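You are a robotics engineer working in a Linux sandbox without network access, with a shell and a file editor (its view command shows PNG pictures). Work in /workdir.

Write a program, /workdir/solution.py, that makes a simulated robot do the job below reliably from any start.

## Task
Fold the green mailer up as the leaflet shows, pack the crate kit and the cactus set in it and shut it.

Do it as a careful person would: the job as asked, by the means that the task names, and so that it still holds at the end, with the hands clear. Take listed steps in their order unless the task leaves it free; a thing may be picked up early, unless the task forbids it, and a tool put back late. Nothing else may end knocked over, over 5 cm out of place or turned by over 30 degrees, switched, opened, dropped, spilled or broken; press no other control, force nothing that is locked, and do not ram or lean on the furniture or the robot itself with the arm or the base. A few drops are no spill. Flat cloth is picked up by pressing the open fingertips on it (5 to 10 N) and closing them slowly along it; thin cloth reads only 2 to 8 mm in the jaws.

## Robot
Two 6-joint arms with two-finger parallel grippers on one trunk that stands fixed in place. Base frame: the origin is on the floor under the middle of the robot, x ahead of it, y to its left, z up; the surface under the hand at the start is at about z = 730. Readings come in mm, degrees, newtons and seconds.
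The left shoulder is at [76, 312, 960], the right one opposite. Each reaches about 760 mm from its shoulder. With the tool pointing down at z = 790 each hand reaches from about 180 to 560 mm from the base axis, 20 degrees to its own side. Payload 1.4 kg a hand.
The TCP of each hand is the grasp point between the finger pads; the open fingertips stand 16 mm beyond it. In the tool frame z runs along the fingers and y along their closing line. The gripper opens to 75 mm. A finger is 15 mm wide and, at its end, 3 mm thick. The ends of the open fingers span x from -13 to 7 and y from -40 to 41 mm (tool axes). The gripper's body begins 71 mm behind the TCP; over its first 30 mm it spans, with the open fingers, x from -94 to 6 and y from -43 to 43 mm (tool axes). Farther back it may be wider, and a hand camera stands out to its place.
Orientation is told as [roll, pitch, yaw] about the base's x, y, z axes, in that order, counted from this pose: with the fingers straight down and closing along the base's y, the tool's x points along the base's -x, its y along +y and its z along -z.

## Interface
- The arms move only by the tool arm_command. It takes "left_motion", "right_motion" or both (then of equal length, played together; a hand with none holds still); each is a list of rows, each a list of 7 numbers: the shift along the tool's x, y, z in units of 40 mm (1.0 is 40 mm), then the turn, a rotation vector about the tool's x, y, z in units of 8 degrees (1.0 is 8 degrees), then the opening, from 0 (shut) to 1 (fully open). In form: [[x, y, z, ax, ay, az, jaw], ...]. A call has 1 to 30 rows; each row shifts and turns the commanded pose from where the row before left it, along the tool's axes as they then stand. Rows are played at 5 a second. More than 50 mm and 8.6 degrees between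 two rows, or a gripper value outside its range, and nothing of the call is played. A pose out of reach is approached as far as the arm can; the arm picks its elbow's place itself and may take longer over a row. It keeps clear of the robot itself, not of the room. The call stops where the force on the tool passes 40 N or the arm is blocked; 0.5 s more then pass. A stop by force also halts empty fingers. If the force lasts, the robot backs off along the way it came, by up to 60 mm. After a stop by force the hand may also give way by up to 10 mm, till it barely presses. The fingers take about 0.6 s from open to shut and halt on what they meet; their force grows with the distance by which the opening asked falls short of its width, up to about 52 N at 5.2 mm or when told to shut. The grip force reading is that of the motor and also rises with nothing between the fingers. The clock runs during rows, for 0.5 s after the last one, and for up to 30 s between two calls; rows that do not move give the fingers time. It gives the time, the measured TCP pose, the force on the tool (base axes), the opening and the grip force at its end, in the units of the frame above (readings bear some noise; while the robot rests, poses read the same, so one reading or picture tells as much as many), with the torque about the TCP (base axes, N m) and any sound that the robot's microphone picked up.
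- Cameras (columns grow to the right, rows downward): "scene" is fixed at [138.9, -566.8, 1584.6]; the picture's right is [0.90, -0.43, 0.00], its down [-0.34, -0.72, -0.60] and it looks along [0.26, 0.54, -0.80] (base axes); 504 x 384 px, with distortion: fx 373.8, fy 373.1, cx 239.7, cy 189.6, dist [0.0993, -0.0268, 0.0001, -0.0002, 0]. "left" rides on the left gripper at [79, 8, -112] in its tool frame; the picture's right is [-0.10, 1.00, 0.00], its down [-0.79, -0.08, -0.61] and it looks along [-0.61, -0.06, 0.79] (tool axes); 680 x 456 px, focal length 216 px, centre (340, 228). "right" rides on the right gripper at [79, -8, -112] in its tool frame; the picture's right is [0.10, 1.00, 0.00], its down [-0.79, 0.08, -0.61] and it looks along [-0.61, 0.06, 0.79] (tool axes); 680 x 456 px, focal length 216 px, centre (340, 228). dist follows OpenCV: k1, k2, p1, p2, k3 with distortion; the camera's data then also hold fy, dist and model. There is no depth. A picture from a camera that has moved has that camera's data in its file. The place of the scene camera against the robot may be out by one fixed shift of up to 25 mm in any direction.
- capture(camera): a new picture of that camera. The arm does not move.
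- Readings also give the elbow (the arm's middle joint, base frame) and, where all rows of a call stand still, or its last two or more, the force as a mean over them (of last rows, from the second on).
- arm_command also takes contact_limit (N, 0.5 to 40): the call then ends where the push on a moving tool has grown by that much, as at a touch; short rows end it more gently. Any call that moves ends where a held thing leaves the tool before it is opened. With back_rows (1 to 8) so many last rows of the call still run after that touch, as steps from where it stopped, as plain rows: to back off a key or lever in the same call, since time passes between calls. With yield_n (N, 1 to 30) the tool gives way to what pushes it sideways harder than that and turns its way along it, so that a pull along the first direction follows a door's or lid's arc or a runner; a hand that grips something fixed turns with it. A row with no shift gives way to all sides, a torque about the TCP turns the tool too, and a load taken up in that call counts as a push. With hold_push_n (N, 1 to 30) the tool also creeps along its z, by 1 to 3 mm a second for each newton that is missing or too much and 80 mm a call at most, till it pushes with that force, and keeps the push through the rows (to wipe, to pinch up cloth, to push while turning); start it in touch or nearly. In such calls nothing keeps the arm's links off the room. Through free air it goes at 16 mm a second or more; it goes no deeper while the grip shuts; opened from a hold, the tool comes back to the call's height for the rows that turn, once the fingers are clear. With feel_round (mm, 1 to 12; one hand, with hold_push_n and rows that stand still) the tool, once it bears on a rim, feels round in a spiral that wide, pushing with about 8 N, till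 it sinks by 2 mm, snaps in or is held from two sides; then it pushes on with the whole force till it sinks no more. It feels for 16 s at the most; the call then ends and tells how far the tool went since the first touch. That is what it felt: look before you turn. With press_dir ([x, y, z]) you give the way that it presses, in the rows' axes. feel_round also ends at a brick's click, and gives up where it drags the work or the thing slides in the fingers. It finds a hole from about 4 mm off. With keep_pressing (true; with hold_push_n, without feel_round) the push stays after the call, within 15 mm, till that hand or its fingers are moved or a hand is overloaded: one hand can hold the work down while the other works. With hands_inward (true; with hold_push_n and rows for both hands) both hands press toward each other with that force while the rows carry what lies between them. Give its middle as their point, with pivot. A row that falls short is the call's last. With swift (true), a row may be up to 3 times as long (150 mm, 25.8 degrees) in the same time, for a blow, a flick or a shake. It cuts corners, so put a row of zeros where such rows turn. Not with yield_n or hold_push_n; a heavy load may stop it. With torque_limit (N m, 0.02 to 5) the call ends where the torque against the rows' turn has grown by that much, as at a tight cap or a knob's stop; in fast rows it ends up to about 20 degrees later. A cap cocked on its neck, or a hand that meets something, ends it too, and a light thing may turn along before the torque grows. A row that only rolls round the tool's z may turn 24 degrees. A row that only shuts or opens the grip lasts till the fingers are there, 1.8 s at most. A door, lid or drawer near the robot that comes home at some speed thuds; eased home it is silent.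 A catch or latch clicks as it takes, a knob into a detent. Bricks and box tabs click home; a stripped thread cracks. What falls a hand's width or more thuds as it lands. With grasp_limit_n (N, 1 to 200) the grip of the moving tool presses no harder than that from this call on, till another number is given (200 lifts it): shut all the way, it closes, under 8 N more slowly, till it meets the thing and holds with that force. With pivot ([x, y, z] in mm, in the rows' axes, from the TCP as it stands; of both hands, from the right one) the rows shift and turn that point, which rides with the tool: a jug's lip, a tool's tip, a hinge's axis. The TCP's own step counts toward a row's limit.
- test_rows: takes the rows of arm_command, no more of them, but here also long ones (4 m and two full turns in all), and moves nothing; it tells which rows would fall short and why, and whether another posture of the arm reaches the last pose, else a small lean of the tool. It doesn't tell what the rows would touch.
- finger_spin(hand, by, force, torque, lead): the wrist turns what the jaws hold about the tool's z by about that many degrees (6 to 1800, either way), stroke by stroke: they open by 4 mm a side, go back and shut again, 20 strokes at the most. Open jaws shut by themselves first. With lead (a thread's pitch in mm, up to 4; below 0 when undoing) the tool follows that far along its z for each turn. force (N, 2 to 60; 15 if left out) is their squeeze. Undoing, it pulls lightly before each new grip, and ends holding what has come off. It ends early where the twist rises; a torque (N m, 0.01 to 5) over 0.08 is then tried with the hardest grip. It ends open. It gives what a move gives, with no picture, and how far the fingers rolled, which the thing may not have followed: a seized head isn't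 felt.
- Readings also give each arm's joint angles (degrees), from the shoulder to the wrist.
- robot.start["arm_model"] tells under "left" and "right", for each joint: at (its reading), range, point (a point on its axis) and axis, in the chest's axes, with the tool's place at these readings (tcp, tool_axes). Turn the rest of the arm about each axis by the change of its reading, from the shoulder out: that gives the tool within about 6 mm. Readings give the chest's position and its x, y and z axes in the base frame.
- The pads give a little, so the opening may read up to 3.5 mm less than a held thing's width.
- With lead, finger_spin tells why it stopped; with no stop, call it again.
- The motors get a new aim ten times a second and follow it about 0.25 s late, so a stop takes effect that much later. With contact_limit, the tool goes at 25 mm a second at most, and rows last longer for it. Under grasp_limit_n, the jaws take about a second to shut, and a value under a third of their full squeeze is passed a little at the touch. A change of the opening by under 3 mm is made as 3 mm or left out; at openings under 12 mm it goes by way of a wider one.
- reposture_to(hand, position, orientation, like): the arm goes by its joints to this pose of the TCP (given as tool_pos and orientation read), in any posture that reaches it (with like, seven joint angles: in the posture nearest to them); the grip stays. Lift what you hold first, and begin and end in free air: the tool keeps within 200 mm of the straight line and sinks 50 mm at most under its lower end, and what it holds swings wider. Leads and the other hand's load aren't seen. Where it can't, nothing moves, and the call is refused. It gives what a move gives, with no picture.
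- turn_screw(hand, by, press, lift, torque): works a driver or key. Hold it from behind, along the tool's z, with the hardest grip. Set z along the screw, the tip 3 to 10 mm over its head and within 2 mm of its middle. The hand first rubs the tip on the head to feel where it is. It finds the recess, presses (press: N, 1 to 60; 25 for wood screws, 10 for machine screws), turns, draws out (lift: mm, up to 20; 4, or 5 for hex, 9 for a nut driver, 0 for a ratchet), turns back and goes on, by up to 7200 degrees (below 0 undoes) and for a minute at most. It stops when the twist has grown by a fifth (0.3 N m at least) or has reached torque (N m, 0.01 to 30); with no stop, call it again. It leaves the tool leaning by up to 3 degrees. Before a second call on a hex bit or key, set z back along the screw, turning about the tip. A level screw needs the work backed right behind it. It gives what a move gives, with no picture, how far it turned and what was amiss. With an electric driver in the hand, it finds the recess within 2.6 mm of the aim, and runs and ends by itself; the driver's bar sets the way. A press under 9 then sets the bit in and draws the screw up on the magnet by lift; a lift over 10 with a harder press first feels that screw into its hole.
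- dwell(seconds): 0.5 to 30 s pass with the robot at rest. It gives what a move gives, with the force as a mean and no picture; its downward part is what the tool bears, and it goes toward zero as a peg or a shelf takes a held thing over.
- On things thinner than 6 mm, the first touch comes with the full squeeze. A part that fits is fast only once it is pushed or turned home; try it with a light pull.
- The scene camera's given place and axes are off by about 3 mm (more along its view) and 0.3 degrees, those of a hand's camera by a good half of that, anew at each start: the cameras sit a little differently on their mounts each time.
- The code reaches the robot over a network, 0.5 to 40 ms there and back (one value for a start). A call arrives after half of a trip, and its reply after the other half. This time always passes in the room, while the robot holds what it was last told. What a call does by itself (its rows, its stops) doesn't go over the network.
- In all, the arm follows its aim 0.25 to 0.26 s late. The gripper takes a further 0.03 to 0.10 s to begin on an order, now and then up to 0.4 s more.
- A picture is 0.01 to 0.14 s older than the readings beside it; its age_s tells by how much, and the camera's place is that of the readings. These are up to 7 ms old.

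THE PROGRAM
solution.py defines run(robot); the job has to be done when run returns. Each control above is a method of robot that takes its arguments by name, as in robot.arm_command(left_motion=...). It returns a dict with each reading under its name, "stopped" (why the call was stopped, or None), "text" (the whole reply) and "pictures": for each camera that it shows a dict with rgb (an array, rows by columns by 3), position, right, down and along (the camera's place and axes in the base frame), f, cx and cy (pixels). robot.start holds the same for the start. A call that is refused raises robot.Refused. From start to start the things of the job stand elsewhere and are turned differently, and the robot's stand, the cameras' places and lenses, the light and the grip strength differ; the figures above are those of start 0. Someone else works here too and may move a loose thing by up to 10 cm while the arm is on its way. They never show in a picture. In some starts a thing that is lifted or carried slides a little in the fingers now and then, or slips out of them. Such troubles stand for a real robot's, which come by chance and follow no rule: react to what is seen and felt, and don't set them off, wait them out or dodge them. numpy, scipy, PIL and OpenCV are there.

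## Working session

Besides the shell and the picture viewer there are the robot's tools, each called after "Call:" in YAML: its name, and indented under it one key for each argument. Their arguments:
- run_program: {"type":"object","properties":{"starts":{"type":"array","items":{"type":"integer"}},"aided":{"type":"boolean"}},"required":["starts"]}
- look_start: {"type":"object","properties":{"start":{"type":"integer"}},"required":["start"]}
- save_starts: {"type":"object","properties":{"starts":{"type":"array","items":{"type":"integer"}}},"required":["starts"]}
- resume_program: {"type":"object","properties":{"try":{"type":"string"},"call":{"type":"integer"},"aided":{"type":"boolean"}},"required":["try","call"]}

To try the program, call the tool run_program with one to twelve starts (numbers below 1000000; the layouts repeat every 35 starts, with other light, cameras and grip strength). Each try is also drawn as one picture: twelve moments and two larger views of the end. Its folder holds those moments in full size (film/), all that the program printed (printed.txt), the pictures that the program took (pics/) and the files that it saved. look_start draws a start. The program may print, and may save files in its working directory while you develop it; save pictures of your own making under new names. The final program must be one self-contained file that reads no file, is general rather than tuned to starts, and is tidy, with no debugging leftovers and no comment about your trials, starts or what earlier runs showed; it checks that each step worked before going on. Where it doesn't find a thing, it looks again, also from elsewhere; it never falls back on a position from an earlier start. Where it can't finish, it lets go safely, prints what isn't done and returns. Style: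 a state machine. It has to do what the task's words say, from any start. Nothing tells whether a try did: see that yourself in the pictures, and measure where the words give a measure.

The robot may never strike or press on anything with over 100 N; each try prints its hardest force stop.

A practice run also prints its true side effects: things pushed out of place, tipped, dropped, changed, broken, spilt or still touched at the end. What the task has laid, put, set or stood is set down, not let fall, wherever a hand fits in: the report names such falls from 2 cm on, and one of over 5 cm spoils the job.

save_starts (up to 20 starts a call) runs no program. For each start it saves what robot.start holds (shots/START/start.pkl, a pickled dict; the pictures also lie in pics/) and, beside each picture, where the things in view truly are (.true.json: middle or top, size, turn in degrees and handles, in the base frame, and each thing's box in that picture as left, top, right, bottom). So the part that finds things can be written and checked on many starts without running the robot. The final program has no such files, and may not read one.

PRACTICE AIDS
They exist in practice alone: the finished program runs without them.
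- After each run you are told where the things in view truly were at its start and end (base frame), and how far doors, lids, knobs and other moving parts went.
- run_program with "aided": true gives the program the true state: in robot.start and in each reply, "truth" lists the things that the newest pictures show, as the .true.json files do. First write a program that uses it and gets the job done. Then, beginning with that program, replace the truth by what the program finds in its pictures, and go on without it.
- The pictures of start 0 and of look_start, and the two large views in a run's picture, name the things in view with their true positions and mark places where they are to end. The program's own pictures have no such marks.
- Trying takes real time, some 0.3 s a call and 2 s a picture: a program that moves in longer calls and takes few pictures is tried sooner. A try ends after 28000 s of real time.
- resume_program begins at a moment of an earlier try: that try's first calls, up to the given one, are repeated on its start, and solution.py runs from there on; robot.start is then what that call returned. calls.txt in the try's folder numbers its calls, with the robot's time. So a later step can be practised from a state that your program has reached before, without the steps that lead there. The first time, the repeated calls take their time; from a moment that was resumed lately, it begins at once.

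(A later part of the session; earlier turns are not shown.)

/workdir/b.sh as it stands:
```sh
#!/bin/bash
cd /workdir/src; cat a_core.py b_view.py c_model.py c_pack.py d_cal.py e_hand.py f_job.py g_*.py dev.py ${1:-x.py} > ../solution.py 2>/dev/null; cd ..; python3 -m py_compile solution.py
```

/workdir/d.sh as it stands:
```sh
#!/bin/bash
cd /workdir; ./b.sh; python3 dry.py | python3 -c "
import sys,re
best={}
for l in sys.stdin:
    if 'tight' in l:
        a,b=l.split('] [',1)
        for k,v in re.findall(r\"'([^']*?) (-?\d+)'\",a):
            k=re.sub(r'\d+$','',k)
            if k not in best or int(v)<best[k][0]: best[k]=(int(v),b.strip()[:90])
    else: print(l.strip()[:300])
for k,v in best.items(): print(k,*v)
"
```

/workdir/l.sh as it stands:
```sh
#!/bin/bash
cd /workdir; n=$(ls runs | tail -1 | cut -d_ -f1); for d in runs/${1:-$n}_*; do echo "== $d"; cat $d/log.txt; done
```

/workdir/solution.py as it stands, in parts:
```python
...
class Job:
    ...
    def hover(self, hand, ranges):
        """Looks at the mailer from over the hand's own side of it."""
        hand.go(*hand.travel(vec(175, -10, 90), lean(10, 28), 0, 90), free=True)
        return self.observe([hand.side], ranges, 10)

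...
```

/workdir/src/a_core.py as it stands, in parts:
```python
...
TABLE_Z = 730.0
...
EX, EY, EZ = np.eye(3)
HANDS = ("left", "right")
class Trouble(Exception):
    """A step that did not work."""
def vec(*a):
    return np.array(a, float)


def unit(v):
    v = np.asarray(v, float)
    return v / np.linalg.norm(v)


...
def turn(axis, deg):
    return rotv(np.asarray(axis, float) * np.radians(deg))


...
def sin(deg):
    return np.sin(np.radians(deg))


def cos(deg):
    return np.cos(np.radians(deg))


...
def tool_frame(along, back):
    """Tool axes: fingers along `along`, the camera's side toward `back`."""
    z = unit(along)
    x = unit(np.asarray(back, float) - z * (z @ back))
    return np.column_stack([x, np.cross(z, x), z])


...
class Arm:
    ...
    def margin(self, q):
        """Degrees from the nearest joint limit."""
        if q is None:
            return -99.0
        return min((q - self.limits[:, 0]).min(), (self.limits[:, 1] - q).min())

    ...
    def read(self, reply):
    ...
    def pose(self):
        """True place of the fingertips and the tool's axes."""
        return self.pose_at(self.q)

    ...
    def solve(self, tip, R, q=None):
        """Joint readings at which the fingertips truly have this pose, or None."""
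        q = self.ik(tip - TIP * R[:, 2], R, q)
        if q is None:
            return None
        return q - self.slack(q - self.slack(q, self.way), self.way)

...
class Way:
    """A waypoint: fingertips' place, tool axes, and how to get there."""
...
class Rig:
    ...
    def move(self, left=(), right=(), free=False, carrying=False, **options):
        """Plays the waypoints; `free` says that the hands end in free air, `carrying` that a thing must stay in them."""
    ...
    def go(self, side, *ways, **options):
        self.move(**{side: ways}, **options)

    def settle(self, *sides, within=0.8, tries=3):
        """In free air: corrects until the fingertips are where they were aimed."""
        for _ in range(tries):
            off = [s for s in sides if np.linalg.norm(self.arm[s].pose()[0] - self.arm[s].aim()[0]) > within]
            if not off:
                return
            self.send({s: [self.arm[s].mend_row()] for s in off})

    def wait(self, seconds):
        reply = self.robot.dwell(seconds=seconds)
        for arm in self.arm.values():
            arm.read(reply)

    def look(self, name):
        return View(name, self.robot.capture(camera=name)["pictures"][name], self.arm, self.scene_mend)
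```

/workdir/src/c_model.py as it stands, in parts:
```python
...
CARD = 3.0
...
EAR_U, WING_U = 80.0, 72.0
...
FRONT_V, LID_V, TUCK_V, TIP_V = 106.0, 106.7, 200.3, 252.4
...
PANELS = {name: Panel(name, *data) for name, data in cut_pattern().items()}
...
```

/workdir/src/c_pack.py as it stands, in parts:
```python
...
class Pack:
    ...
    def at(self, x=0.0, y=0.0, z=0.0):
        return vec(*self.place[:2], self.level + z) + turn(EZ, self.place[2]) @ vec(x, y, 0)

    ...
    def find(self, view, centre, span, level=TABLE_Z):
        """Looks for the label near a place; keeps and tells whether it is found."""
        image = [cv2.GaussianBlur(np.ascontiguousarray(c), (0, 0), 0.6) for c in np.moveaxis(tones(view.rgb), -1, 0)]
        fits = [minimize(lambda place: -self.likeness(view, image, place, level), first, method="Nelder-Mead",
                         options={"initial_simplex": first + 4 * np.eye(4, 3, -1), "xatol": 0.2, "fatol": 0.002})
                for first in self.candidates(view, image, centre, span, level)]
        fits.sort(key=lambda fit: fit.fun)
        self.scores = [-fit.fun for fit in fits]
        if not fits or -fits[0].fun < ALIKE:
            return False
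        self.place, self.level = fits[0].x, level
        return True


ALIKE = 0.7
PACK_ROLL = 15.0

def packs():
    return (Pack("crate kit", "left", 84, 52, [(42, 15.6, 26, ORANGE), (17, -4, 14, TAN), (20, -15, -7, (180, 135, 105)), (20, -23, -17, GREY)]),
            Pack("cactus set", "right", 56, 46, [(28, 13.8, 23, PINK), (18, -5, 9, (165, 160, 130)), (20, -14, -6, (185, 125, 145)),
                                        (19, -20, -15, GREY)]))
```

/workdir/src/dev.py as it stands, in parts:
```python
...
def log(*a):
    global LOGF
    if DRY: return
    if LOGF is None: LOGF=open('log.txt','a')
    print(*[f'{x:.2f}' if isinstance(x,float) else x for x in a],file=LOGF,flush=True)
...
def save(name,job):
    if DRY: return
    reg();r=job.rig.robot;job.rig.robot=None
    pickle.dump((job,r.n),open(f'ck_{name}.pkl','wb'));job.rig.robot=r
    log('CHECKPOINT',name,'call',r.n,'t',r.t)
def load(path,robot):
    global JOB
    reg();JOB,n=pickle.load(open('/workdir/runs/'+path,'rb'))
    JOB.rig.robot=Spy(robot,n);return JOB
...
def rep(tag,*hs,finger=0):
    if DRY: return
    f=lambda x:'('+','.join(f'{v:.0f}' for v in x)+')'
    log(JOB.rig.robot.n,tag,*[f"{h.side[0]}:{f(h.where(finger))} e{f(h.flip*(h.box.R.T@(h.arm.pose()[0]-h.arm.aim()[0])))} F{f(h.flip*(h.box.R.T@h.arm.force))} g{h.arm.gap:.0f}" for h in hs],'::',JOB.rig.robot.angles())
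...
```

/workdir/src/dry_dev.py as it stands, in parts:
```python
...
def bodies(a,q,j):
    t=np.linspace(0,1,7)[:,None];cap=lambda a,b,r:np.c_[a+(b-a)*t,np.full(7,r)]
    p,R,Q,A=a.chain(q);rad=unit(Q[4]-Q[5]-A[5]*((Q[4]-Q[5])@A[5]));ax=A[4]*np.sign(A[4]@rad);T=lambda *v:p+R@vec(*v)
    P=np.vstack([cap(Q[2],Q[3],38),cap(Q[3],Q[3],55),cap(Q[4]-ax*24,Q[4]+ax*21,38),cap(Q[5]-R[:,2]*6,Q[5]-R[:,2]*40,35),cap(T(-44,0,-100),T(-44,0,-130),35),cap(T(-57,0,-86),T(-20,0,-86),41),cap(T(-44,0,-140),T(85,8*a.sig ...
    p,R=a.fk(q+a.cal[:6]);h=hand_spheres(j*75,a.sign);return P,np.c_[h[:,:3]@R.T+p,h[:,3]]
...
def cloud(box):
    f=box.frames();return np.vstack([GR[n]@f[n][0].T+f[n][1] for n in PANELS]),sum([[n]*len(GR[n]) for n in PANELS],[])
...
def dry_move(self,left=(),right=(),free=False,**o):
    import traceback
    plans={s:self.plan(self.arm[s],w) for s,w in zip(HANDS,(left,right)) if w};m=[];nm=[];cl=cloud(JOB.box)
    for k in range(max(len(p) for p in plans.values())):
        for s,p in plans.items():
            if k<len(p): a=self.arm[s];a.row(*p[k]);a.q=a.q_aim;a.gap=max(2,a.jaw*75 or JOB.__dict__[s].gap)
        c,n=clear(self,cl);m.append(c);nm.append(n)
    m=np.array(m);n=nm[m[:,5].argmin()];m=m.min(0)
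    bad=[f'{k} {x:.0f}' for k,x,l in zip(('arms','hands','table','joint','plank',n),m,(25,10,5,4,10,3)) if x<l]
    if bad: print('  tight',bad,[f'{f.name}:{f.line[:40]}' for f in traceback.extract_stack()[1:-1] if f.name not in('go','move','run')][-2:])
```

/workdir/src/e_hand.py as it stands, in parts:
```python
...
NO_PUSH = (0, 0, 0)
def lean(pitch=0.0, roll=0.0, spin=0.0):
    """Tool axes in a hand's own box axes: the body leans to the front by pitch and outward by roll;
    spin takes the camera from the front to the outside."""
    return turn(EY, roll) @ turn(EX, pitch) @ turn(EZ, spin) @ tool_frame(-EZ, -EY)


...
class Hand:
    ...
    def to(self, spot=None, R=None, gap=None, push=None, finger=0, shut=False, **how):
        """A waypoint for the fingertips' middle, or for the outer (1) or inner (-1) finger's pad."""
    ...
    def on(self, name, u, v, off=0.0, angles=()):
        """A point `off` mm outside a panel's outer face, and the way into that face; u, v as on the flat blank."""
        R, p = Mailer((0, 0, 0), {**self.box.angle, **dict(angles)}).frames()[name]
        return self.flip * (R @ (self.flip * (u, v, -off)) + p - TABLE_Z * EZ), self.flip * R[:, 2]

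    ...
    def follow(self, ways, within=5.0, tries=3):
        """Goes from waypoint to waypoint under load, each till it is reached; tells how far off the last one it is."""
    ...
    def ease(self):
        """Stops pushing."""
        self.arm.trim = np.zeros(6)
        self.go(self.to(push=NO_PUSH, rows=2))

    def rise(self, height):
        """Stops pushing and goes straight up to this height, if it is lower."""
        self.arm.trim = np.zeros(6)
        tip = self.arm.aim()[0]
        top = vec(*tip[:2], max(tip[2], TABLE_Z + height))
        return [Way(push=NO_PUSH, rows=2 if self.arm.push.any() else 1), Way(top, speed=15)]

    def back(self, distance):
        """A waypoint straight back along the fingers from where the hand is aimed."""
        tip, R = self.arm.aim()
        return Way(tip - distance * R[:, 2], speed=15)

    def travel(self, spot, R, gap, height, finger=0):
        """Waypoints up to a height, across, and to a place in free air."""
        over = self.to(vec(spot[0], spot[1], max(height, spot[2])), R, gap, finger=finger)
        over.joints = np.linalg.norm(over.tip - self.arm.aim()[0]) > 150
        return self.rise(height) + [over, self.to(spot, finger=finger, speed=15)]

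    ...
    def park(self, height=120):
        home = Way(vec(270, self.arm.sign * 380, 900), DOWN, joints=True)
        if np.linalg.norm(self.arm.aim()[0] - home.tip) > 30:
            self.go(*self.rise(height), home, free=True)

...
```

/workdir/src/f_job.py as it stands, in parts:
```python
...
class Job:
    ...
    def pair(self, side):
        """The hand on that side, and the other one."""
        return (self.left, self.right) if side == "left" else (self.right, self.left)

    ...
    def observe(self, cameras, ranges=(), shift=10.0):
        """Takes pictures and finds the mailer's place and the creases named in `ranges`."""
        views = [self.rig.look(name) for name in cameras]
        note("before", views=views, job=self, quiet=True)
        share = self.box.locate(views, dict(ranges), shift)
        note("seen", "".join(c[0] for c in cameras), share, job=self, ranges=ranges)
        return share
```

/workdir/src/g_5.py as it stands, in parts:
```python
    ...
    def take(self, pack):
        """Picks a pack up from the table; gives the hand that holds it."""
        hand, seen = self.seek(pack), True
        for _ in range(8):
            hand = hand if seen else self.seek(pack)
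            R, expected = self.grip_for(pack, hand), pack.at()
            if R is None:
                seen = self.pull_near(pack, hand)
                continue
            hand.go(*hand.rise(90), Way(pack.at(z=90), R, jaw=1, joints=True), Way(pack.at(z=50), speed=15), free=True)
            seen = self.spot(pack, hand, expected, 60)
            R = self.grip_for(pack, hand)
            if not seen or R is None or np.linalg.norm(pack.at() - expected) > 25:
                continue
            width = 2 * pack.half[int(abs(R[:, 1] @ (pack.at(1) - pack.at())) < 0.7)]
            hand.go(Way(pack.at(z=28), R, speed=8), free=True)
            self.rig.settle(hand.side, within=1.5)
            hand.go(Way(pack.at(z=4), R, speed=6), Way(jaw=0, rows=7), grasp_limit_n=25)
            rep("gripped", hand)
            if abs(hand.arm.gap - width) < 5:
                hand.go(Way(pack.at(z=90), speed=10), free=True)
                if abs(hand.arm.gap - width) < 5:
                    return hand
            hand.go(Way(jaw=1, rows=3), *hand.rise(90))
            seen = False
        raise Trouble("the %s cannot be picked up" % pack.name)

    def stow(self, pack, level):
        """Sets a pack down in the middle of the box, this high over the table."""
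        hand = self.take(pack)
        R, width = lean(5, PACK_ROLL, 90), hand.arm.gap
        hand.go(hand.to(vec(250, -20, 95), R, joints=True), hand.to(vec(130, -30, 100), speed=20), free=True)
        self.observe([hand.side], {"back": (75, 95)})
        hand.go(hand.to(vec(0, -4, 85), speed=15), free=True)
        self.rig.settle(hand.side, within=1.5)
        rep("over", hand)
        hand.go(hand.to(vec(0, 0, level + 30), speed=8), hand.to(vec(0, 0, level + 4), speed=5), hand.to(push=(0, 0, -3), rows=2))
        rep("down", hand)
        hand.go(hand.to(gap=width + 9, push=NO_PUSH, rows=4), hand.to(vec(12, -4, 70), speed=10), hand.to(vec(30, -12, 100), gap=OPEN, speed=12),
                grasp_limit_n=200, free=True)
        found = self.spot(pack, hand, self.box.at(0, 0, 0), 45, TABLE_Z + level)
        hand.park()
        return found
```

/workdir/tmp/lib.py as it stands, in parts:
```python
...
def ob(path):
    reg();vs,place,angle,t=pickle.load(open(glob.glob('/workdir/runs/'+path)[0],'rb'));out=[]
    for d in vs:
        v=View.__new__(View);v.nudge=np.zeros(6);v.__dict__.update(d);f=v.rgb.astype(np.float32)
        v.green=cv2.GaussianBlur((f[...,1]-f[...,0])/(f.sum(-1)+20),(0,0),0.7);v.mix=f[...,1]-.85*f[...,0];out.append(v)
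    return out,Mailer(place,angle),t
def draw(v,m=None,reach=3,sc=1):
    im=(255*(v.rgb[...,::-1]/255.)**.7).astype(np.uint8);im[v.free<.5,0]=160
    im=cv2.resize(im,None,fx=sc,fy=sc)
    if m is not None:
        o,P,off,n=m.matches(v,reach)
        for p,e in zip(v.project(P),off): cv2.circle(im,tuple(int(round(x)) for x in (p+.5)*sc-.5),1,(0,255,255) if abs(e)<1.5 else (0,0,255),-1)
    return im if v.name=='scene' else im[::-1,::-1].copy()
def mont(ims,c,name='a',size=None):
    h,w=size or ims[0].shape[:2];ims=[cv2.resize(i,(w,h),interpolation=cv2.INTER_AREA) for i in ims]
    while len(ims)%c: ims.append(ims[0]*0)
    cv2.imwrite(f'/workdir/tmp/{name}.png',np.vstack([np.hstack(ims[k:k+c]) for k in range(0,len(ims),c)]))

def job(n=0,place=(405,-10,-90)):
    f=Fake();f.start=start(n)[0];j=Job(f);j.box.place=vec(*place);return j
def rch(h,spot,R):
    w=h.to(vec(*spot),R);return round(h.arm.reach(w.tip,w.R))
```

View /workdir/tmp/a.png

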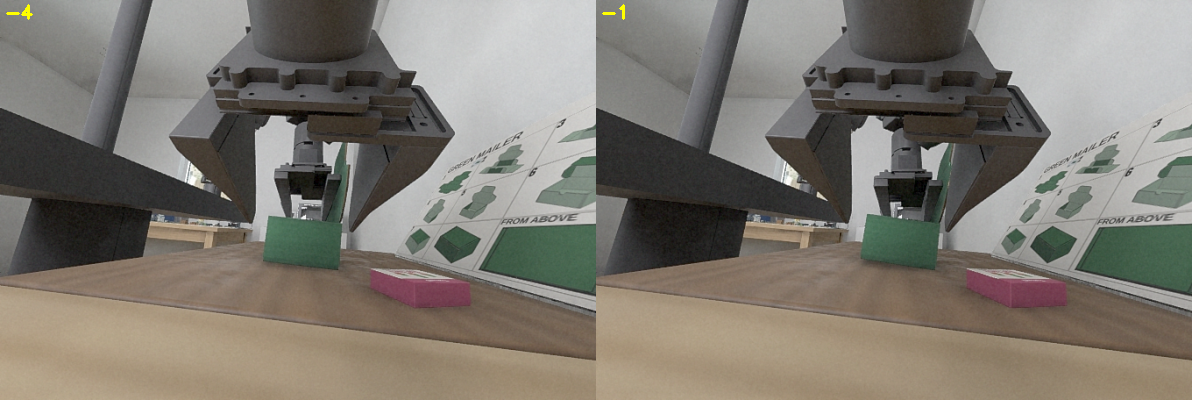

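```bash
cd /workdir && cat > tmp/t9.py <<'E'
exec(open('/workdir/tmp/lib.py').read())
j=job(0,(415,0,-90));JOB=j
for k in PANELS: j.box.angle[k]=0 if k in('lid','tuck') or 'wing' in k else 90
cl=cloud(j.box);sel=np.array([n in('tuck','lid') for n in cl[1]])
h=j.left
for roll in (15,25,30,35,40):
    o=[]
    for p in (2,5,7,10):
        w=h.to(vec(0,2,9),lean(p,roll,90));q=h.arm.solve(w.tip,w.R)
        P,S=bodies(h.arm,q,50/75)
        d=lambda X:(np.linalg.norm(X[:,None,:3]-cl[0][sel],axis=2)-X[:,3:]).min()
        o.append('%d: arm %.0f hand %.0f m%.0f'%(p,d(P[:28]),d(S),h.arm.margin(q)))
    print(roll,o)
E
python3 tmp/t9.py
```

```text
15 ['2: arm -25 hand 4 m53', '5: arm -17 hand 9 m58', '7: arm -11 hand 13 m61', '10: arm -1 hand 18 m65']
25 ['2: arm -24 hand 4 m65', '5: arm -16 hand 9 m70', '7: arm -10 hand 13 m71', '10: arm -0 hand 17 m72']
30 ['2: arm -25 hand 3 m65', '5: arm -17 hand 9 m67', '7: arm -10 hand 13 m69', '10: arm -0 hand 17 m69']
35 ['2: arm -28 hand 3 m61', '5: arm -18 hand 9 m63', '7: arm -12 hand 13 m65', '10: arm -1 hand 17 m65']
40 ['2: arm -31 hand 3 m56', '5: arm -20 hand 9 m58', '7: arm -13 hand 12 m60', '10: arm -2 hand 17 m61']
```

```bash
cd /workdir && python3 - <<'E'
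p='src/g_5.py';s=open(p).read()
s=s.replace("R, width = lean(5, PACK_ROLL, 90)","R, width = lean(12, PACK_ROLL, 90)")
s=s.replace("hand.go(hand.to(vec(0, -4, 85), speed=15), free=True)","hand.go(hand.to(vec(0, -5, 85), speed=15), free=True)")
s=s.replace("hand.go(hand.to(vec(0, 0, level + 30), speed=8), hand.to(vec(0, 0, level + 4), speed=5), hand.to(push=(0, 0, -3), rows=2))",
"hand.go(hand.to(vec(0, 0, level + 30), speed=8), hand.to(vec(0, 2, level + 10), speed=5), hand.to(rows=2))")
s=s.replace("gap=width + 9, push=NO_PUSH, rows=4), hand.to(vec(12, -4, 70), speed=10)","gap=width + 8, rows=4), hand.to(vec(12, -6, 70), speed=10)")
s=s.replace("Way(pack.at(z=4), R, speed=6)","Way(pack.at(z=5), R, speed=6)")
open(p,'w').write(s)
E
sed -i 's/PACK_ROLL = 15.0/PACK_ROLL = 20.0/' src/c_pack.py
cat > src/x.py <<'E'
@guard
def run(robot):
    j=load('055_start0/ck_sides.pkl',robot)
    crate,cactus=packs()
    log(j.stow(crate,3)); log(j.stow(cactus,20))
    save('packed',j)
E
./b.sh
```

```text
(no output)
```

Call:
resume_program:
  try: "055_start0"
  call: 263
  aided: true

```text
start 0: the program ran to its end; ended at 692 s after 37 calls; force stops 0; side effects: none; picture: runs/059_start0/film.png
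truly, at the start (base frame, mm): green mailer middle [398.0, 28.0, 731.0], turned -102.0 degrees; crate kit middle [585.0, 206.0, 738.0], turned -118.0 degrees; green mailer inside top [402.0, 27.0, 733.0], turned -102.0 degrees; cactus set middle [526.0, -179.0, 738.0], turned -158.0 degrees; stair tread middle [271.0, -570.0, 772.0], turned -180.0 degrees; stair tread middle [368.0, -570.0, 772.0], turned -180.0 degrees; newel post middle [470.0, -542.0, 769.0], turned 180.0 degrees; glazed roof panel middle [118.0, -560.0, 738.0], turned 180.0 degrees; stair tread middle [271.0, -662.0, 772.0], turned -180.0 degrees; stair tread middle [368.0, -662.0, 772.0], turned -180.0 degrees; pole sleeve middle [520.0, -542.0, 763.0], turned 180.0 degrees; green mailer left inner wall middle [434.0, 200.0, 731.0], turned to -0.0 degrees (shut 90.0, open 0.0); tiled stair base middle [520.0, -675.0, 839.0], turned 180.0 degrees; green mailer right inner wall middle [363.0, -145.0, 731.0], turned to -0.0 degrees (shut 90.0, open 0.0); green mailer left wall top middle [428.0, 169.0, 731.0], turned to -0.0 degrees (shut 90.0, open 0.0); green mailer right wall top middle [369.0, -114.0, 731.0], turned to -0.0 degrees (shut 90.0, open 0.0)
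truly, at the end (base frame, mm): green mailer middle [412.0, -9.0, 731.0], turned -89.0 degrees; crate kit middle [426.0, -13.0, 741.0], turned 97.0 degrees; green mailer inside top [416.0, -9.0, 733.0], turned -89.0 degrees; cactus set middle [414.0, -7.0, 758.0], turned -94.0 degrees; stair tread middle [271.0, -570.0, 772.0], turned -180.0 degrees; stair tread middle [368.0, -570.0, 772.0], turned -180.0 degrees; glazed roof panel middle [118.0, -560.0, 738.0], turned 180.0 degrees; newel post middle [470.0, -542.0, 769.0], turned 180.0 degrees; stair tread middle [271.0, -662.0, 772.0], turned -180.0 degrees; stair tread middle [368.0, -662.0, 772.0], turned -180.0 degrees; pole sleeve middle [520.0, -542.0, 763.0], turned 180.0 degrees; green mailer left lid wing middle [461.0, 85.0, 836.0], turned to -1.2 degrees (shut 90.0, open 0.0); green mailer left wall top middle [410.0, 71.0, 790.0], turned to 82.1 degrees (shut 90.0, open 0.0); green mailer right wall top middle [414.0, -89.0, 790.0], turned to 84.0 degrees (shut 90.0, open 0.0); green mailer left outer wall middle [410.0, 75.0, 761.0], turned to 89.6 degrees (shut 90.0, open 0.0); green mailer right front ear middle [386.0, -89.0, 759.0], turned to 89.4 degrees (shut 90.0, open 0.0)
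truly, parts that move: green mailer left inner wall turns from 90 (shut) to 0 (open) degrees: -0 at the start, -0 to 97.2 on the way, 97.1 at the end; green mailer right inner wall turns from 90 (shut) to 0 (open) degrees: -0 at the start, -0 to 95.2 on the way, 95.2 at the end; green mailer left wall top turns from 90 (shut) to 0 (open) degrees: -0 at the start, -0 to 82.1 on the way, 82.1 at the end; green mailer right wall top turns from 90 (shut) to 0 (open) degrees: -0 at the start, -0 to 84 on the way, 84 at the end; green mailer left lid wing turns from 90 (shut) to 0 (open) degrees: -0.9 at the start, -1.2 to -0.9 on the way, -1.2 at the end; green mailer right lid wing turns from 90 (shut) to 0 (open) degrees: 3.9 at the start, 3.9 to 3.9 on the way, 3.9 at the end; green mailer left outer wall turns from 90 (shut) to 0 (open) degrees: 89.6 at the start, 89.6 to 89.6 on the way, 89.6 at the end; green mailer tuck flap turns from 90 (shut) to 0 (open) degrees: 0.6 at the start, 0.2 to 0.6 on the way, 0.2 at the end
```

```bash
cd /workdir && ./l.sh; cat > tmp/t8.py <<'E'
exec(open('/workdir/tmp/lib.py').read())
fs=sorted(glob.glob('/workdir/runs/059*/ob_*.pkl'));print([f[-7:-4] for f in fs]);ims=[]
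for f in (fs[3],fs[4],fs[-1]):
    vs,m,t=ob(f[14:]);ims.append(draw(vs[0],m))
mont(ims,3,size=(340,510))
E
python3 tmp/t8.py
```

```text
== runs/059_start0
265 pack crat [0.81, 0.75] [576.  223.2 243.4] [585.0, 206.0, 738.0] -118.00
267 pack crat [0.84, 0.48] [572.7 283.7 241.5] [583.0, 269.0, 738.0] -120.00
269 pack crat [0.83, 0.49] [571.6 289.9 241.4] [583.0, 275.0, 738.0] -120.00
274 gripped l:(285,167,3) e(0,2,-2) F(0,1,2) g50 :: B=90 Lo=90 Lt=82 Li=97 |421,-15,-88
277 seen l 0.53 [424.2  -4.6 -84.6] B~87 lid~4 Lt~90 Li~90 Rt~90 Ri~90 :: F=89 Rfe=89 Ro=90 Rt=84 Ri=95 |421,-15,-88
279 over l:(-1,-5,84) e(-1,0,-0) F(-1,2,0) g50 :: Rw=4 |421,-15,-88
280 down l:(-3,4,17) e(-1,3,3) F(-0,-1,2) g50 ::  |419,-15,-88
282 pack crat [0.67] [571.6 289.9 241.4] [427.0, -16.0, 741.0] 99.00
False
285 pack cact [0.83, 0.58] [ 525.7 -168.6  203.8] [526.0, -179.0, 738.0] -158.00
287 pack cact [0.83, 0.48] [ 527.8 -166.2  203.1] [526.0, -179.0, 738.0] -158.00
292 gripped r:(171,88,5) e(1,-0,-0) F(-0,1,2) g45 :: Lbe=89 Rbe=89 |413,-9,-89
295 seen r 0.80 [412.8   1.9 -88.4] B~85 lid~4 Lt~90 Li~90 Rt~90 Ri~90 ::  |413,-9,-89
296 over r:(-0,-5,86) e(0,-1,1) F(3,-3,-0) g45 ::  |413,-9,-89
297 down r:(1,0,30) e(2,-1,-0) F(-0,-1,2) g45 :: Lfe=89 |413,-8,-89
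299 pack cact [0.8, 0.55] [414.3   3.9 267.9] [414.0, -7.0, 758.0] -94.00
True
CHECKPOINT packed call 300 t 691.50
['265', '267', '269', '277', '282', '285', '287', '295', '299']
```

View /workdir/tmp/a.png

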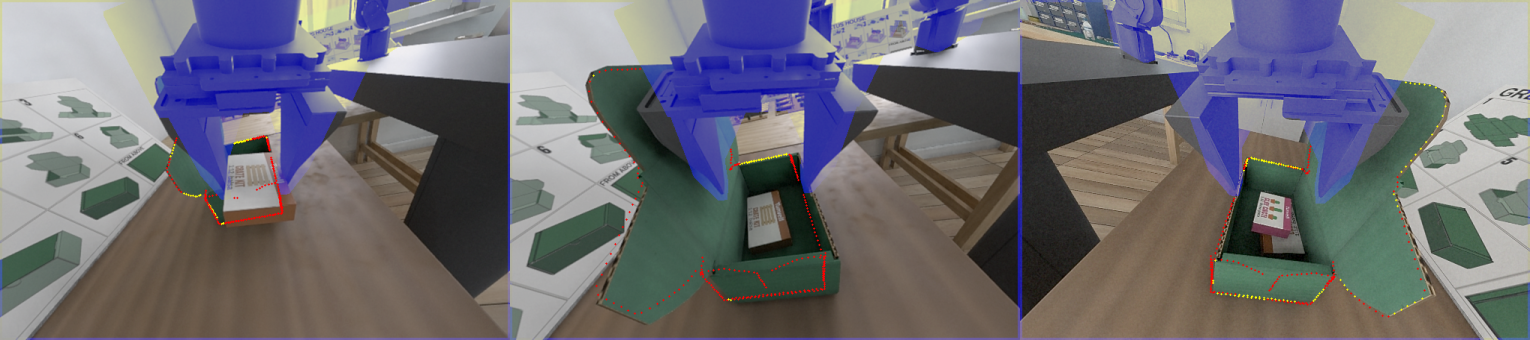

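```bash
cd /workdir && python3 - <<'E'
p='src/g_5.py';s=open(p).read()
s=s.replace("hand.to(vec(130, -30, 100), speed=20)","hand.to(vec(120, -100, 100), speed=20)")
s=s.replace("R, width = lean(12, PACK_ROLL, 90)","R, width = lean(11, PACK_ROLL, 90)")
s=s.replace("hand.to(vec(0, 2, level + 10), speed=5)","hand.to(vec(0, 1, level + 15), speed=5)")
s=s.replace("gap=width + 8, rows=4), hand.to(vec(12, -6, 70), speed=10)","gap=width + 6, rows=4), hand.to(vec(12, -2, 70), speed=10)")
s=s.replace("Way(pack.at(z=5), R, speed=6)","Way(pack.at(z=7), R, speed=6)")
open(p,'w').write(s)
p='src/c_pack.py';s=open(p).read()
s=s.replace("-fits[0].fun < ALIKE:","-fits[0].fun < (0.7 if level == TABLE_Z else 0.62):").replace("ALIKE = 0.7\n","")
open(p,'w').write(s)
E
cat > src/g_6.py <<'E'

    def tuck_grip(self, hand, angle, slant=0.0, away=0.0, **how):
        """A waypoint for fingers on both faces of the tuck, coming from its end or, by `slant`, round its corner."""
        angles = {"tuck": angle}
        spot, root = (hand.on("tuck", 49, TUCK_V + r, -CARD / 2, angles)[0] for r in (33, 0))
        out = unit(spot - root)
        R = tool_frame(-cos(slant) * EX - sin(slant) * out, -out)
        return hand.to(spot - away * R[:, 2], R, **how)

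    def take_tuck(self, hand, slant):
        angle = self.box.angle["tuck"]
        hand.go(*hand.rise(150), self.tuck_grip(hand, angle, slant, 85, gap=60, joints=True), free=True)
        self.rig.settle(hand.side, within=2)
        hand.go(self.tuck_grip(hand, angle, slant, speed=12), hand.to(gap=0, rows=6), grasp_limit_n=200)
        rep("tuck", hand)
        if hand.arm.gap < 0.8:
            raise Trouble("the fingers missed the tuck")

    def leave_tuck(self, hand):
        hand.ease()
        hand.go(hand.to(gap=30, rows=4), hand.back(85))
        hand.park()

    def fold_tuck(self):
        actor, holder = self.left, self.right
        self.hover(actor, {"lid": (-15, 25)})
        holder.go(*holder.travel(vec(80, -22, 75), lean(10, 35, 90), 0, 90), holder.to(vec(80, -22, 62), speed=5),
                  holder.to(push=(0, 0, -7), rows=3))
        self.take_tuck(actor, 0)
        for t in (30, 60, 90, 120, 140, 152):
            actor.follow([self.tuck_grip(actor, t, speed=10)], 4, 2)
            self.rig.look("right"); rep(t, actor, holder)
        self.rig.wait(15)
        actor.arm.trim = np.zeros(6)
        actor.go(*[self.tuck_grip(actor, t, speed=10) for t in (130, 110, 90)])
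        self.box.angle["tuck"] = 90
        holder.go(*holder.rise(90))

    def fold_wing(self, hand):
        name = hand.side + " wing"

        def contact(angle, load=0.0, shift=(0, 0, 0), **how):
            spot, inward = hand.on(name, WING_U + 34, LID_V + 40, 5, {name: angle})
            R = turn(EZ, np.interp(angle, (0, 90, 150), (10, -30, -50))) @ lean(0, 62)
            return hand.to(spot + shift, R, 0, load * inward, **how)

        first = self.box.angle[name] - 25
        hand.go(*hand.rise(90), contact(first, shift=vec(70, 0, 20), speed=20), contact(first, speed=12))
        for t in (*np.arange(first + 35, 145, 25), 155):
            off = hand.follow([contact(t, 1.5, speed=8)], 6, 2)
            self.box.angle[name] = t
            self.rig.look(hand.side); rep("%.0f" % t, hand)
            if off > 12:
                break
        else:
            self.rig.wait(12)
        self.box.angle[name] = 0.6 * t
        hand.ease()
        hand.go(*[contact(a, speed=10) for a in np.linspace(t - 25, min(t - 30, 70), 3)],
                contact(min(t - 30, 70), shift=(50, -10, 15), speed=15))
        self.hover(hand, {name: (30, 120)})
E
cat > src/x.py <<'E'
@guard
def run(robot):
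    j=load('059_start0/ck_packed.pkl',robot)
    j.fold_tuck()
    save('tuck',j)
    j.fold_wing(j.right)
    j.leave_tuck(j.left)
    j.observe(['right'],{'tuck':(50,120)})
    save('wing1',j)
    j.take_tuck(j.right,45)
    j.fold_wing(j.left)
    j.leave_tuck(j.right)
    j.hover(j.left,{'tuck':(50,120),'lid':(-15,25)})
    save('wings',j)
E
cat dry.py; ./d.sh
```

```text
import sys,types,collections
m=types.ModuleType('x');sys.modules['x']=m
exec(compile(open('/workdir/solution.py').read(),'/workdir/solution.py','exec'),m.__dict__)
exec(open('/workdir/src/dry_dev.py').read(),m.__dict__)
m.DRY=True;m.Rig.move=m.dry_move;m.Rig.wait=m.Rig.look=lambda s,n:None;m.Rig.settle=lambda s,*a,**k:None;m.Job.observe=lambda *a,**k:1.0
class Fake:
    start={};Refused=Exception
    def dwell(s,**k): return {}
try: m.run(Fake());print('dry ok')
except m.Trouble as e:
    import traceback;print('TROUBLE',e,[f'{f.name}:{f.line[:60]}' for f in traceback.extract_tb(e.__traceback__)[2:-3]])
TROUBLE the left hand cannot reach [464. 137. 916.] ['run:j.fold_tuck()', 'fold_tuck:self.take_tuck(actor, 0)', 'take_tuck:hand.go(*hand.rise(150), self.tuck_grip(hand, angle, slant, ', 'go:self.rig.go(self.side, *ways, **options)']
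```

```bash
cd /workdir && cat > tmp/t9.py <<'E'
exec(open('/workdir/tmp/lib.py').read())
j=job(0,(415,0,-90));JOB=j
for k in PANELS: j.box.angle[k]=0 if k in('lid','tuck') or 'wing' in k else 90
h=j.left;a=h.arm
print(a.limits.T)
for sl in (0,10,20,30):
  for away in (0,70):
    o=[];q=None
    for t in (0,30,60,90,120,150):
        w=j.tuck_grip(h,t,sl,away);q=a.solve(w.tip,w.R,q)
        o.append('None' if q is None else str(np.round(q[1:]).astype(int)))
    print(sl,away,*o)
E
python3 tmp/t9.py
```

```text
[[-148.  -88.    2.  -88.    2. -118.]
 [ 173.  118.  175.   88.  178.  118.]]
0 0 [ 39 118 -68  10   0] [ 36 129 -76  11 -30] [ 40 135 -86  12 -60] [ 49 135 -95  12 -90] [  59  129  -99   12 -120] [  66  119  -96   11 -150]
0 70 None None None None None None
10 0 [ 30 109  -7  15 -42] [ 24 129 -37  20 -56] [ 30 141 -70  23 -72] [  48  142 -101   25  -90] [  66  130 -120   24 -108] [  79  111 -128   20 -125]
10 70 [ 33  95  44  10 -82] [ 19 125  -2  11 -82] [ 23 145 -53  12 -85] [  48  147 -106   12  -90] [  72  130 -138   12  -95] [  87  103 -153   11  -98]
20 0 [ 29 100  18  24 -56] [ 17 128 -21  31 -63] [ 23 146 -63  37 -75] [  48  147 -106   40  -90] [  71  131 -130   37 -105] [  87  106 -138   31 -117]
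20 70 [ 29  91  48  20 -78] [ 10 127   1  23 -79] [ 13 153 -53  26 -83] [  50  156 -116   27  -90] [  78  134 -146   26  -97] [  94  101 -155   23 -101]
30 0 [ 29  92  32  34 -60] [ 13 126 -10  43 -65] [ 17 148 -58  52 -75] [  48  151 -110   56  -90] [  76  131 -136   52 -105] [  92  101 -143   43 -115]
30 70 [ 27  85  53  31 -75] [  3 127   6  36 -75] [  3 158 -50  42 -80] [  53  162 -126   45  -90] [  85  135 -153   42 -100] [ 101   97 -156   36 -105]
```

```bash
cd /workdir && cat > src/g_6.py <<'E'

    def clamp(self, hand, spot, R, gap, least, press):
        """Comes in along the fingers, shuts them on the card and presses the mailer on the table."""
        hand.go(*hand.travel(spot - 65 * R[:, 2], R, gap, 90), free=True)
        self.rig.settle(hand.side, within=2)
        hand.go(hand.to(spot, speed=10), hand.to(gap=0, rows=6), hand.to(push=(0, 0, -press), rows=3), grasp_limit_n=200)
        rep("clamp", hand)
        if hand.arm.gap < least:
            raise Trouble("the fingers missed the card")

    def fold_tuck(self):
        actor, holder, box = self.right, self.left, self.box

        def contact(angle, load=0.0, shift=(0, 0, 0), **how):
            spot, inward = actor.on("tuck", 10, TUCK_V + 38, np.interp(angle, (0, 90), (9, 2)), {"tuck": angle})
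            return actor.to(spot + shift, lean(np.interp(angle, (0, 60, 90, 135, 170), (12, 15, 28, 50, 64))), 50, load * inward, **how)

        self.hover(holder, {"lid": (-15, 25), "tuck": (-15, 110)})
        self.clamp(holder, holder.on("left wing", WING_U + 13, LID_V + 56, -CARD / 2)[0],
                   turn(EX, box.angle["back"] + box.angle["lid"] - 90) @ lean(0, 58, 90), 40, 0.8, 3)
        first = box.angle["tuck"] - 20
        actor.go(*actor.rise(235), contact(first, shift=(60, 0, 45), joints=True), contact(first, shift=(0, 0, 40), speed=15), contact(first, speed=10))
        for t in (*np.arange(first + 35, 160, 25), 172):
            off = actor.follow([contact(t, 2, speed=8)], 5, 2)
            box.angle["tuck"] = t
            self.rig.look("left"); rep("%.0f" % t, actor, holder)
            if off > 12:
                break
        else:
            self.rig.wait(15)
        box.angle["tuck"] = 0.6 * t
        actor.ease()
        actor.go(*[contact(a, speed=10) for a in np.linspace(t - 25, min(t - 30, 85), 3)], contact(min(t - 30, 85), shift=(40, -35, 30), speed=15))
        actor.park(200)
        holder.go(holder.to(gap=40, push=NO_PUSH, rows=4), holder.back(65))
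        self.hover(holder, {"tuck": (40, 125), "lid": (-15, 25)})

    def hold_side(self, hand):
        self.clamp(hand, vec(79.5, -20, 47), lean(45), 40, 5, 4)

    def fold_wing(self, side):
        actor, holder = self.pair(side)
        name = side + " wing"

        def contact(angle, load=0.0, shift=(0, 0, 0), **how):
            spot, inward = actor.on(name, WING_U + 33, LID_V + 36, 5, {name: angle})
            R = turn(EZ, np.interp(angle, (0, 90, 150), (10, -30, -50))) @ lean(0, 62)
            return actor.to(spot + shift, R, 0, load * inward, **how)

        self.hover(holder, {"lid": (-15, 25)})
        self.hold_side(holder)
        self.hover(actor, {name: (-15, 120)})
        first = self.box.angle[name] - 25
        actor.go(contact(first, shift=vec(70, 0, 10), speed=20), contact(first, speed=12))
        for t in (*np.arange(first + 35, 145, 25), 160):
            off = actor.follow([contact(t, 1.5, speed=8)], 6, 2)
            self.box.angle[name] = t
            self.rig.look(side); rep("%.0f" % t, actor)
            if off > 12:
                break
        else:
            self.rig.wait(12)
        self.box.angle[name] = 0.6 * t
        actor.ease()
        actor.go(*[contact(a, speed=10) for a in np.linspace(t - 25, min(t - 30, 70), 3)],
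                 contact(min(t - 30, 70), shift=(50, -10, 15), speed=15))
        self.hover(actor, {name: (30, 120)})
        holder.go(holder.to(gap=36, push=NO_PUSH, rows=4), holder.back(65))
E
cat > src/x.py <<'E'
@guard
def run(robot):
    j=load('059_start0/ck_packed.pkl',robot)
    j.fold_tuck()
    save('tuck',j)
    j.fold_wing('right')
    save('wing1',j)
    j.fold_wing('left')
    save('wings',j)
E
./d.sh
```

```text
TROUBLE the right hand cannot reach [493. -66. 960.] ['run:j.fold_tuck()', 'fold_tuck:actor.go(*actor.rise(235), contact(first, shift=(60, 0, 45),', 'go:self.rig.go(self.side, *ways, **options)']
left wing/L 2 'fold_tuck:self.clamp(holder, holder.on("left wing"', 'clamp:hand.go(hand.to(spot, speed=1
```

```bash
cd /workdir && cat > tmp/t9.py <<'E'
exec(open('/workdir/tmp/lib.py').read())
for x0 in (400,425):
  j=job(0,(x0,0,-90));h=j.right
  for p in (10,20,30):
    print(x0,p,[[rch(h,(u,72,190),lean(p,r)) for u in (-20,10,100)] for r in (0,15,25,35)])
E
python3 tmp/t9.py
```

```text
400 10 [[-99, -99, 13], [14, 20, 26], [31, 33, 34], [44, 44, 41]]
400 20 [[9, 19, 31], [35, 38, 43], [48, 49, 50], [60, 61, 58]]
400 30 [[32, 37, 47], [51, 53, 58], [63, 64, 66], [73, 73, 65]]
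425 10 [[-99, -99, 5], [-99, 8, 21], [24, 27, 29], [39, 40, 37]]
425 20 [[-99, 9, 28], [30, 34, 40], [44, 46, 47], [57, 57, 56]]
425 30 [[28, 34, 45], [48, 51, 56], [60, 62, 64], [72, 73, 67]]
```

```bash
cd /workdir && python3 - <<'E'
p='src/g_6.py';s=open(p).read()
s=s.replace('actor.on("tuck", 10, TUCK_V + 38','actor.on("tuck", -12, TUCK_V + 38')
s=s.replace("(12, 15, 28, 50, 64))), 50, load","(14, 16, 28, 50, 64)), 22), 0, load")
s=s.replace("actor.go(*actor.rise(235), contact(first, shift=(60, 0, 45), joints=True), contact(first, shift=(0, 0, 40), speed=15), contact(first, speed=10))",
"actor.go(*actor.rise(190), contact(first, shift=(150, 0, 0), joints=True), contact(first, speed=20))")
s=s.replace("box.angle[\"tuck\"] - 20","box.angle[\"tuck\"] - 22")
open(p,'w').write(s)
E
./d.sh
```

```text
TROUBLE the fingers missed the card ["run:j.fold_wing('right')"]
left wing/L 2 'fold_tuck:self.clamp(holder, holder.on("left wing"', 'clamp:hand.go(hand.to(spot, speed=1
tuck/R -5 'fold_tuck:actor.ease()', 'ease:self.go(self.to(push=NO_PUSH, rows=2))']
```

```bash
cd /workdir && sed -i 's/a.gap=max(2,/a.gap=max(6,/' src/dry_dev.py && ./d.sh
```

```text
TROUBLE the right hand cannot reach [ 488. -167.  835.] ["run:j.fold_wing('right')", 'fold_wing:actor.go(contact(first, shift=vec(70, 0, 10), speed=20), con', 'go:self.rig.go(self.side, *ways, **options)']
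left wing/L 2 'fold_tuck:self.clamp(holder, holder.on("left wing"', 'clamp:hand.go(hand.to(spot, speed=1
tuck/R -5 'fold_tuck:actor.ease()', 'ease:self.go(self.to(push=NO_PUSH, rows=2))']
```

Call:
resume_program:
  try: "059_start0"
  call: 300
  aided: true

```text
start 0: the program ran to its end; ended at 791 s after 47 calls; force stops 0; side effects: mailer right side is still touched; mailer right inner is still touched; picture: runs/060_start0/film.png
truly, at the start (base frame, mm): green mailer middle [398.0, 28.0, 731.0], turned -102.0 degrees; crate kit middle [585.0, 206.0, 738.0], turned -118.0 degrees; green mailer inside top [402.0, 27.0, 733.0], turned -102.0 degrees; cactus set middle [526.0, -179.0, 738.0], turned -158.0 degrees; stair tread middle [271.0, -570.0, 772.0], turned -180.0 degrees; stair tread middle [368.0, -570.0, 772.0], turned -180.0 degrees; newel post middle [470.0, -542.0, 769.0], turned 180.0 degrees; glazed roof panel middle [118.0, -560.0, 738.0], turned 180.0 degrees; stair tread middle [271.0, -662.0, 772.0], turned -180.0 degrees; stair tread middle [368.0, -662.0, 772.0], turned -180.0 degrees; pole sleeve middle [520.0, -542.0, 763.0], turned 180.0 degrees; green mailer left inner wall middle [434.0, 200.0, 731.0], turned to -0.0 degrees (shut 90.0, open 0.0); tiled stair base middle [520.0, -675.0, 839.0], turned 180.0 degrees; green mailer right inner wall middle [363.0, -145.0, 731.0], turned to -0.0 degrees (shut 90.0, open 0.0); green mailer left wall top middle [428.0, 169.0, 731.0], turned to -0.0 degrees (shut 90.0, open 0.0); green mailer right wall top middle [369.0, -114.0, 731.0], turned to -0.0 degrees (shut 90.0, open 0.0)
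truly, at the end (base frame, mm): green mailer middle [411.0, -6.0, 731.0], turned -94.0 degrees; crate kit middle [421.0, -11.0, 741.0], turned 92.0 degrees; green mailer inside top [415.0, -6.0, 733.0], turned -94.0 degrees; cactus set middle [409.0, -4.0, 758.0], turned -99.0 degrees; green mailer right front ear middle [377.0, -83.0, 759.0], turned to 89.4 degrees (shut 90.0, open 0.0); green mailer right wall top middle [405.0, -85.0, 790.0], turned to 84.1 degrees (shut 90.0, open 0.0); green mailer right inner wall middle [405.0, -82.0, 762.0], turned to 96.4 degrees (shut 90.0, open 0.0); green mailer right outer wall middle [405.0, -89.0, 761.0], turned to 89.6 degrees (shut 90.0, open 0.0); green mailer right back ear middle [432.0, -87.0, 759.0], turned to 89.4 degrees (shut 90.0, open 0.0); green mailer right lid wing middle [443.0, -98.0, 837.0], turned to 32.6 degrees (shut 90.0, open 0.0); green mailer front wall middle [362.0, -2.0, 760.0], turned to 89.4 degrees (shut 90.0, open 0.0); green mailer left lid wing middle [466.0, 84.0, 836.0], turned to 2.9 degrees (shut 90.0, open 0.0); green mailer left wall top middle [416.0, 74.0, 790.0], turned to 81.3 degrees (shut 90.0, open 0.0); green mailer back wall middle [459.0, -9.0, 761.0], turned to 89.6 degrees (shut 90.0, open 0.0); green mailer left outer wall middle [417.0, 78.0, 761.0], turned to 89.6 degrees (shut 90.0, open 0.0); green mailer lid middle [461.0, -9.0, 836.0], turned to -1.0 degrees (shut 90.0, open 0.0)
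truly, parts that move: green mailer left inner wall turns from 90 (shut) to 0 (open) degrees: -0 at the start, -0 to 98.8 on the way, 97.9 at the end; green mailer right inner wall turns from 90 (shut) to 0 (open) degrees: -0 at the start, -0 to 96.4 on the way, 96.4 at the end; green mailer left wall top turns from 90 (shut) to 0 (open) degrees: -0 at the start, -0 to 82.1 on the way, 81.3 at the end; green mailer right wall top turns from 90 (shut) to 0 (open) degrees: -0 at the start, -0 to 84.1 on the way, 84.1 at the end; green mailer left lid wing turns from 90 (shut) to 0 (open) degrees: -0.9 at the start, -1.2 to 15.2 on the way, 2.9 at the end; green mailer right lid wing turns from 90 (shut) to 0 (open) degrees: 3.9 at the start, 3.8 to 69.3 on the way, 32.6 at the end; green mailer left outer wall turns from 90 (shut) to 0 (open) degrees: 89.6 at the start, 89.6 to 90.4 on the way, 89.6 at the end; green mailer tuck flap turns from 90 (shut) to 0 (open) degrees: 0.6 at the start, 0.2 to 15 on the way, 1.6 at the end
```

```bash
cd /workdir && ./l.sh
```

```text
== runs/060_start0
302 seen l 0.88 [413.6   2.5 -87. ] B~85 lid~6 tuck~-4 Lt~90 Li~90 Rt~90 Ri~90 :: F=89 B=89 Lo=90 Lt=82 Li=97 Rt=84 Ri=95 |412,-9,-89
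304 clamp l:(85,53,115) e(-1,-0,-1) F(1,1,4) g2 :: lid=2 Lw=2 Rbe=89 Rw=4 |418,-7,-90
308 9 r:(-11,51,185) e(1,-3,-7) F(-0,4,-0) g0 l:(85,52,115) e(-2,-1,-1) F(1,1,4) g2 :: tuck=6 Lw=6 |412,-4,-95
310 34 r:(-10,40,188) e(2,4,-0) F(-2,3,-0) g0 l:(85,51,115) e(-2,-2,-1) F(1,1,5) g2 :: tuck=8 Lw=13 |402,2,-102
313 59 r:(-12,32,186) e(-0,11,9) F(1,5,2) g0 l:(84,50,114) e(-3,-3,-1) F(1,0,3) g2 :: tuck=15 |401,2,-103
319 seen l 0.69 [409.6   6.4 -93.5] B~85 lid~12 tuck~73 Lt~90 Li~90 Rt~90 Ri~90 :: tuck=2 Lw=3 |409,-5,-95
CHECKPOINT tuck call 319 t 727.20
321 seen l 0.65 [409.7   6.3 -93.2] B~85 lid~12 tuck~73 Lt~90 Li~90 Rt~90 Ri~90 ::  |409,-5,-95
323 clamp l:(74,-18,48) e(-4,3,1) F(0,-2,5) g9 :: Ro=90 |410,-10,-95
325 seen r 0.61 [410.3   0.2 -92.7] B~85 lid~12 tuck~73 Lt~90 Li~90 Rt~90 Ri~90 Rw~6 ::  |410,-10,-95
328 16 r:(103,47,94) e(-0,2,-1) F(-0,4,-1) g0 :: Lfe=90 Lbe=90 Rw=9 |410,-10,-95
330 41 r:(102,38,95) e(-1,5,2) F(0,4,0) g0 :: B=91 Li=99 Rw=16 |409,-10,-96
333 66 r:(94,29,95) e(3,7,4) F(3,4,0) g0 :: lid=11 Rw=28 |408,-11,-96
336 91 r:(76,1,83) e(-2,-15,-8) F(-0,-0,-3) g0 :: lid=-3 Rfe=89 Rw=68 |409,-10,-96
340 seen r 0.56 [411.9   0.9 -92.6] B~85 lid~12 Lt~90 Li~90 Rt~90 Ri~90 Rw~32 :: B=90 Rw=33 |411,-10,-95
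CHECKPOINT wing1 call 341 t 774.10
343 seen r 0.62 [409.7   1.4 -92.3] B~85 lid~8 tuck~73 Lt~90 Li~90 Rt~90 Ri~90 :: lid=-1 |410,-10,-94
345 clamp r:(78,-21,46) e(-1,-0,-1) F(-1,-1,4) g9 ::  |411,-6,-94
347 seen l 0.76 [411.1   6.1 -92.2] B~85 lid~8 Lt~90 Li~90 Lw~5 Rt~90 Ri~90 ::  |411,-6,-94
EXC Trouble('the left hand cannot reach [487. 174. 836.]') ["run:j.fold_wing('left')", 'fold_wing:actor.go(contact(first, shift=vec(70, 0, 10), spee', 'plan:raise Trouble("the %s hand cannot reach %s" % (arm']
```

```bash
cd /workdir && cat > src/g_6.py <<'E'

    def clamp(self, hand, spot, R, gap, least, press):
        """Comes in along the fingers, shuts them on the card and presses the mailer on the table."""
        hand.go(*hand.travel(spot - 65 * R[:, 2], R, gap, 90), free=True)
        self.rig.settle(hand.side, within=2)
        hand.go(hand.to(spot, speed=10), hand.to(gap=0, rows=6), hand.to(push=(0, 0, -press), rows=3), grasp_limit_n=200)
        rep("clamp", hand)
        if hand.arm.gap < least:
            raise Trouble("the fingers missed the card")

    def push_round(self, actor, name, contact, top, force, backing=0.0):
        """Pushes a flap round its crease, as hard as it takes, holds it till the crease has set and lets it spring back.
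        The other hand pushes back with the share `backing` of the force."""
        holder, load = self.pair(actor.side)[1], 0.7 * force

        def step(angle, load):
            way = contact(angle, load, speed=8)
            held = Way(push=vec(*(-backing * way.push[:2]), holder.arm.push[2]), rows=2)
            self.rig.move(**{actor.side: [way], holder.side: [held]})
            return (way.tip - actor.arm.pose()[0]) @ unit(way.push[:3])

        for angle in (*np.arange(self.box.angle[name] + 10, top - 10, 20), top):
            for _ in range(3):
                lag = step(angle, load)
                load = np.clip(load + 0.1 * lag, 0.5 * force, 2 * force)
                if lag < 4:
                    break
            self.box.angle[name] = angle
            self.rig.look(actor.side); rep("%.0f %.1fN" % (angle, load), actor, holder)
            if lag > 12:
                break
        else:
            self.rig.wait(13)
        self.box.angle[name] = 0.6 * angle
        for share, left in ((0.87, 0.5), (0.73, 0.2), (0.58, 0.01), (0.45, 0.01)):
            step(share * angle, left * load)
        return 0.45 * angle

    def fold_tuck(self):
        actor, holder, box = self.right, self.left, self.box

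        def contact(angle, load=0.0, shift=(0, 0, 0), **how):
            spot, inward = actor.on("tuck", -18, TUCK_V + 36, np.interp(angle, (0, 90), (9, 2)), {"tuck": angle})
            return actor.to(spot + shift, lean(np.interp(angle, (0, 60, 90, 135, 170), (14, 16, 28, 50, 64)), 22), 0, load * inward, **how)

        self.hover(holder, {"lid": (-15, 25), "tuck": (-15, 110)})
        self.clamp(holder, holder.on("lid", 56, LID_V + 34, -CARD / 2)[0],
                   turn(EX, box.angle["back"] + box.angle["lid"] - 90) @ lean(0, 66, 90), 40, 0.8, 5)
        first = box.angle["tuck"] - 22
        actor.go(*actor.rise(190), contact(first, shift=(150, 0, 0), joints=True), contact(first, speed=20))
        last = self.push_round(actor, "tuck", contact, 162, 3.5, 0.8)
        actor.go(contact(last, shift=(40, -35, 30), speed=15))
        actor.park(200)
        holder.go(holder.to(gap=40, push=NO_PUSH, rows=4), holder.back(65))
        self.hover(holder, {"tuck": (-15, 125), "lid": (-15, 25)})

    def hold_side(self, hand):
        self.clamp(hand, vec(79.5, -20, 47), lean(45), 40, 5, 7)

    def fold_wing(self, side):
        actor, holder = self.pair(side)
        name = side + " wing"

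        def contact(angle, load=0.0, shift=(0, 0, 0), **how):
            spot, inward = actor.on(name, WING_U + 30, LID_V + 44, 5, {name: angle})
            R = turn(EZ, np.interp(angle, (0, 90, 150), (5, -30, -50))) @ lean(0, np.interp(angle, (0, 120), (50, 62)))
            return actor.to(spot + shift, R, 0, load * inward, **how)

        self.hover(holder, {"lid": (-15, 25)})
        self.hold_side(holder)
        self.hover(actor, {name: (-15, 120)})
        first = self.box.angle[name] - 25
        actor.go(contact(first, shift=vec(60, 0, 15), speed=20), contact(first, speed=12))
        last = self.push_round(actor, name, contact, 158, 2.8, 0.3)
        actor.go(contact(last, shift=(50, -10, 15), speed=15))
        self.hover(actor, {name: (-15, 120)})
        holder.go(holder.to(gap=36, push=NO_PUSH, rows=4), holder.back(65))
E
cat > src/x.py <<'E'
@guard
def run(robot):
    j=load('059_start0/ck_packed.pkl',robot)
    j.box.angle.update({s+k:a for s in HANDS for k,a in((' top',84),(' inner',95.5))},back=89,front=89)
    j.fold_tuck()
    save('tuck',j)
    j.fold_wing('right')
    save('wing1',j)
    j.fold_wing('left')
    save('wings',j)
E
./d.sh
```

```text
dry ok
left wing/L -6 'fold_tuck:self.clamp(holder, holder.on("lid", 56, ', 'clamp:hand.go(hand.to(spot, speed=1
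right wing/R -5 'push_round:step(share * angle, left * load)', 'step:self.rig.move(**{actor.side: [way], h
arms 4 'hold_side:self.clamp(hand, vec(79.5, -20, 47), lea', 'clamp:hand.go(*hand.travel(spot - 6
```

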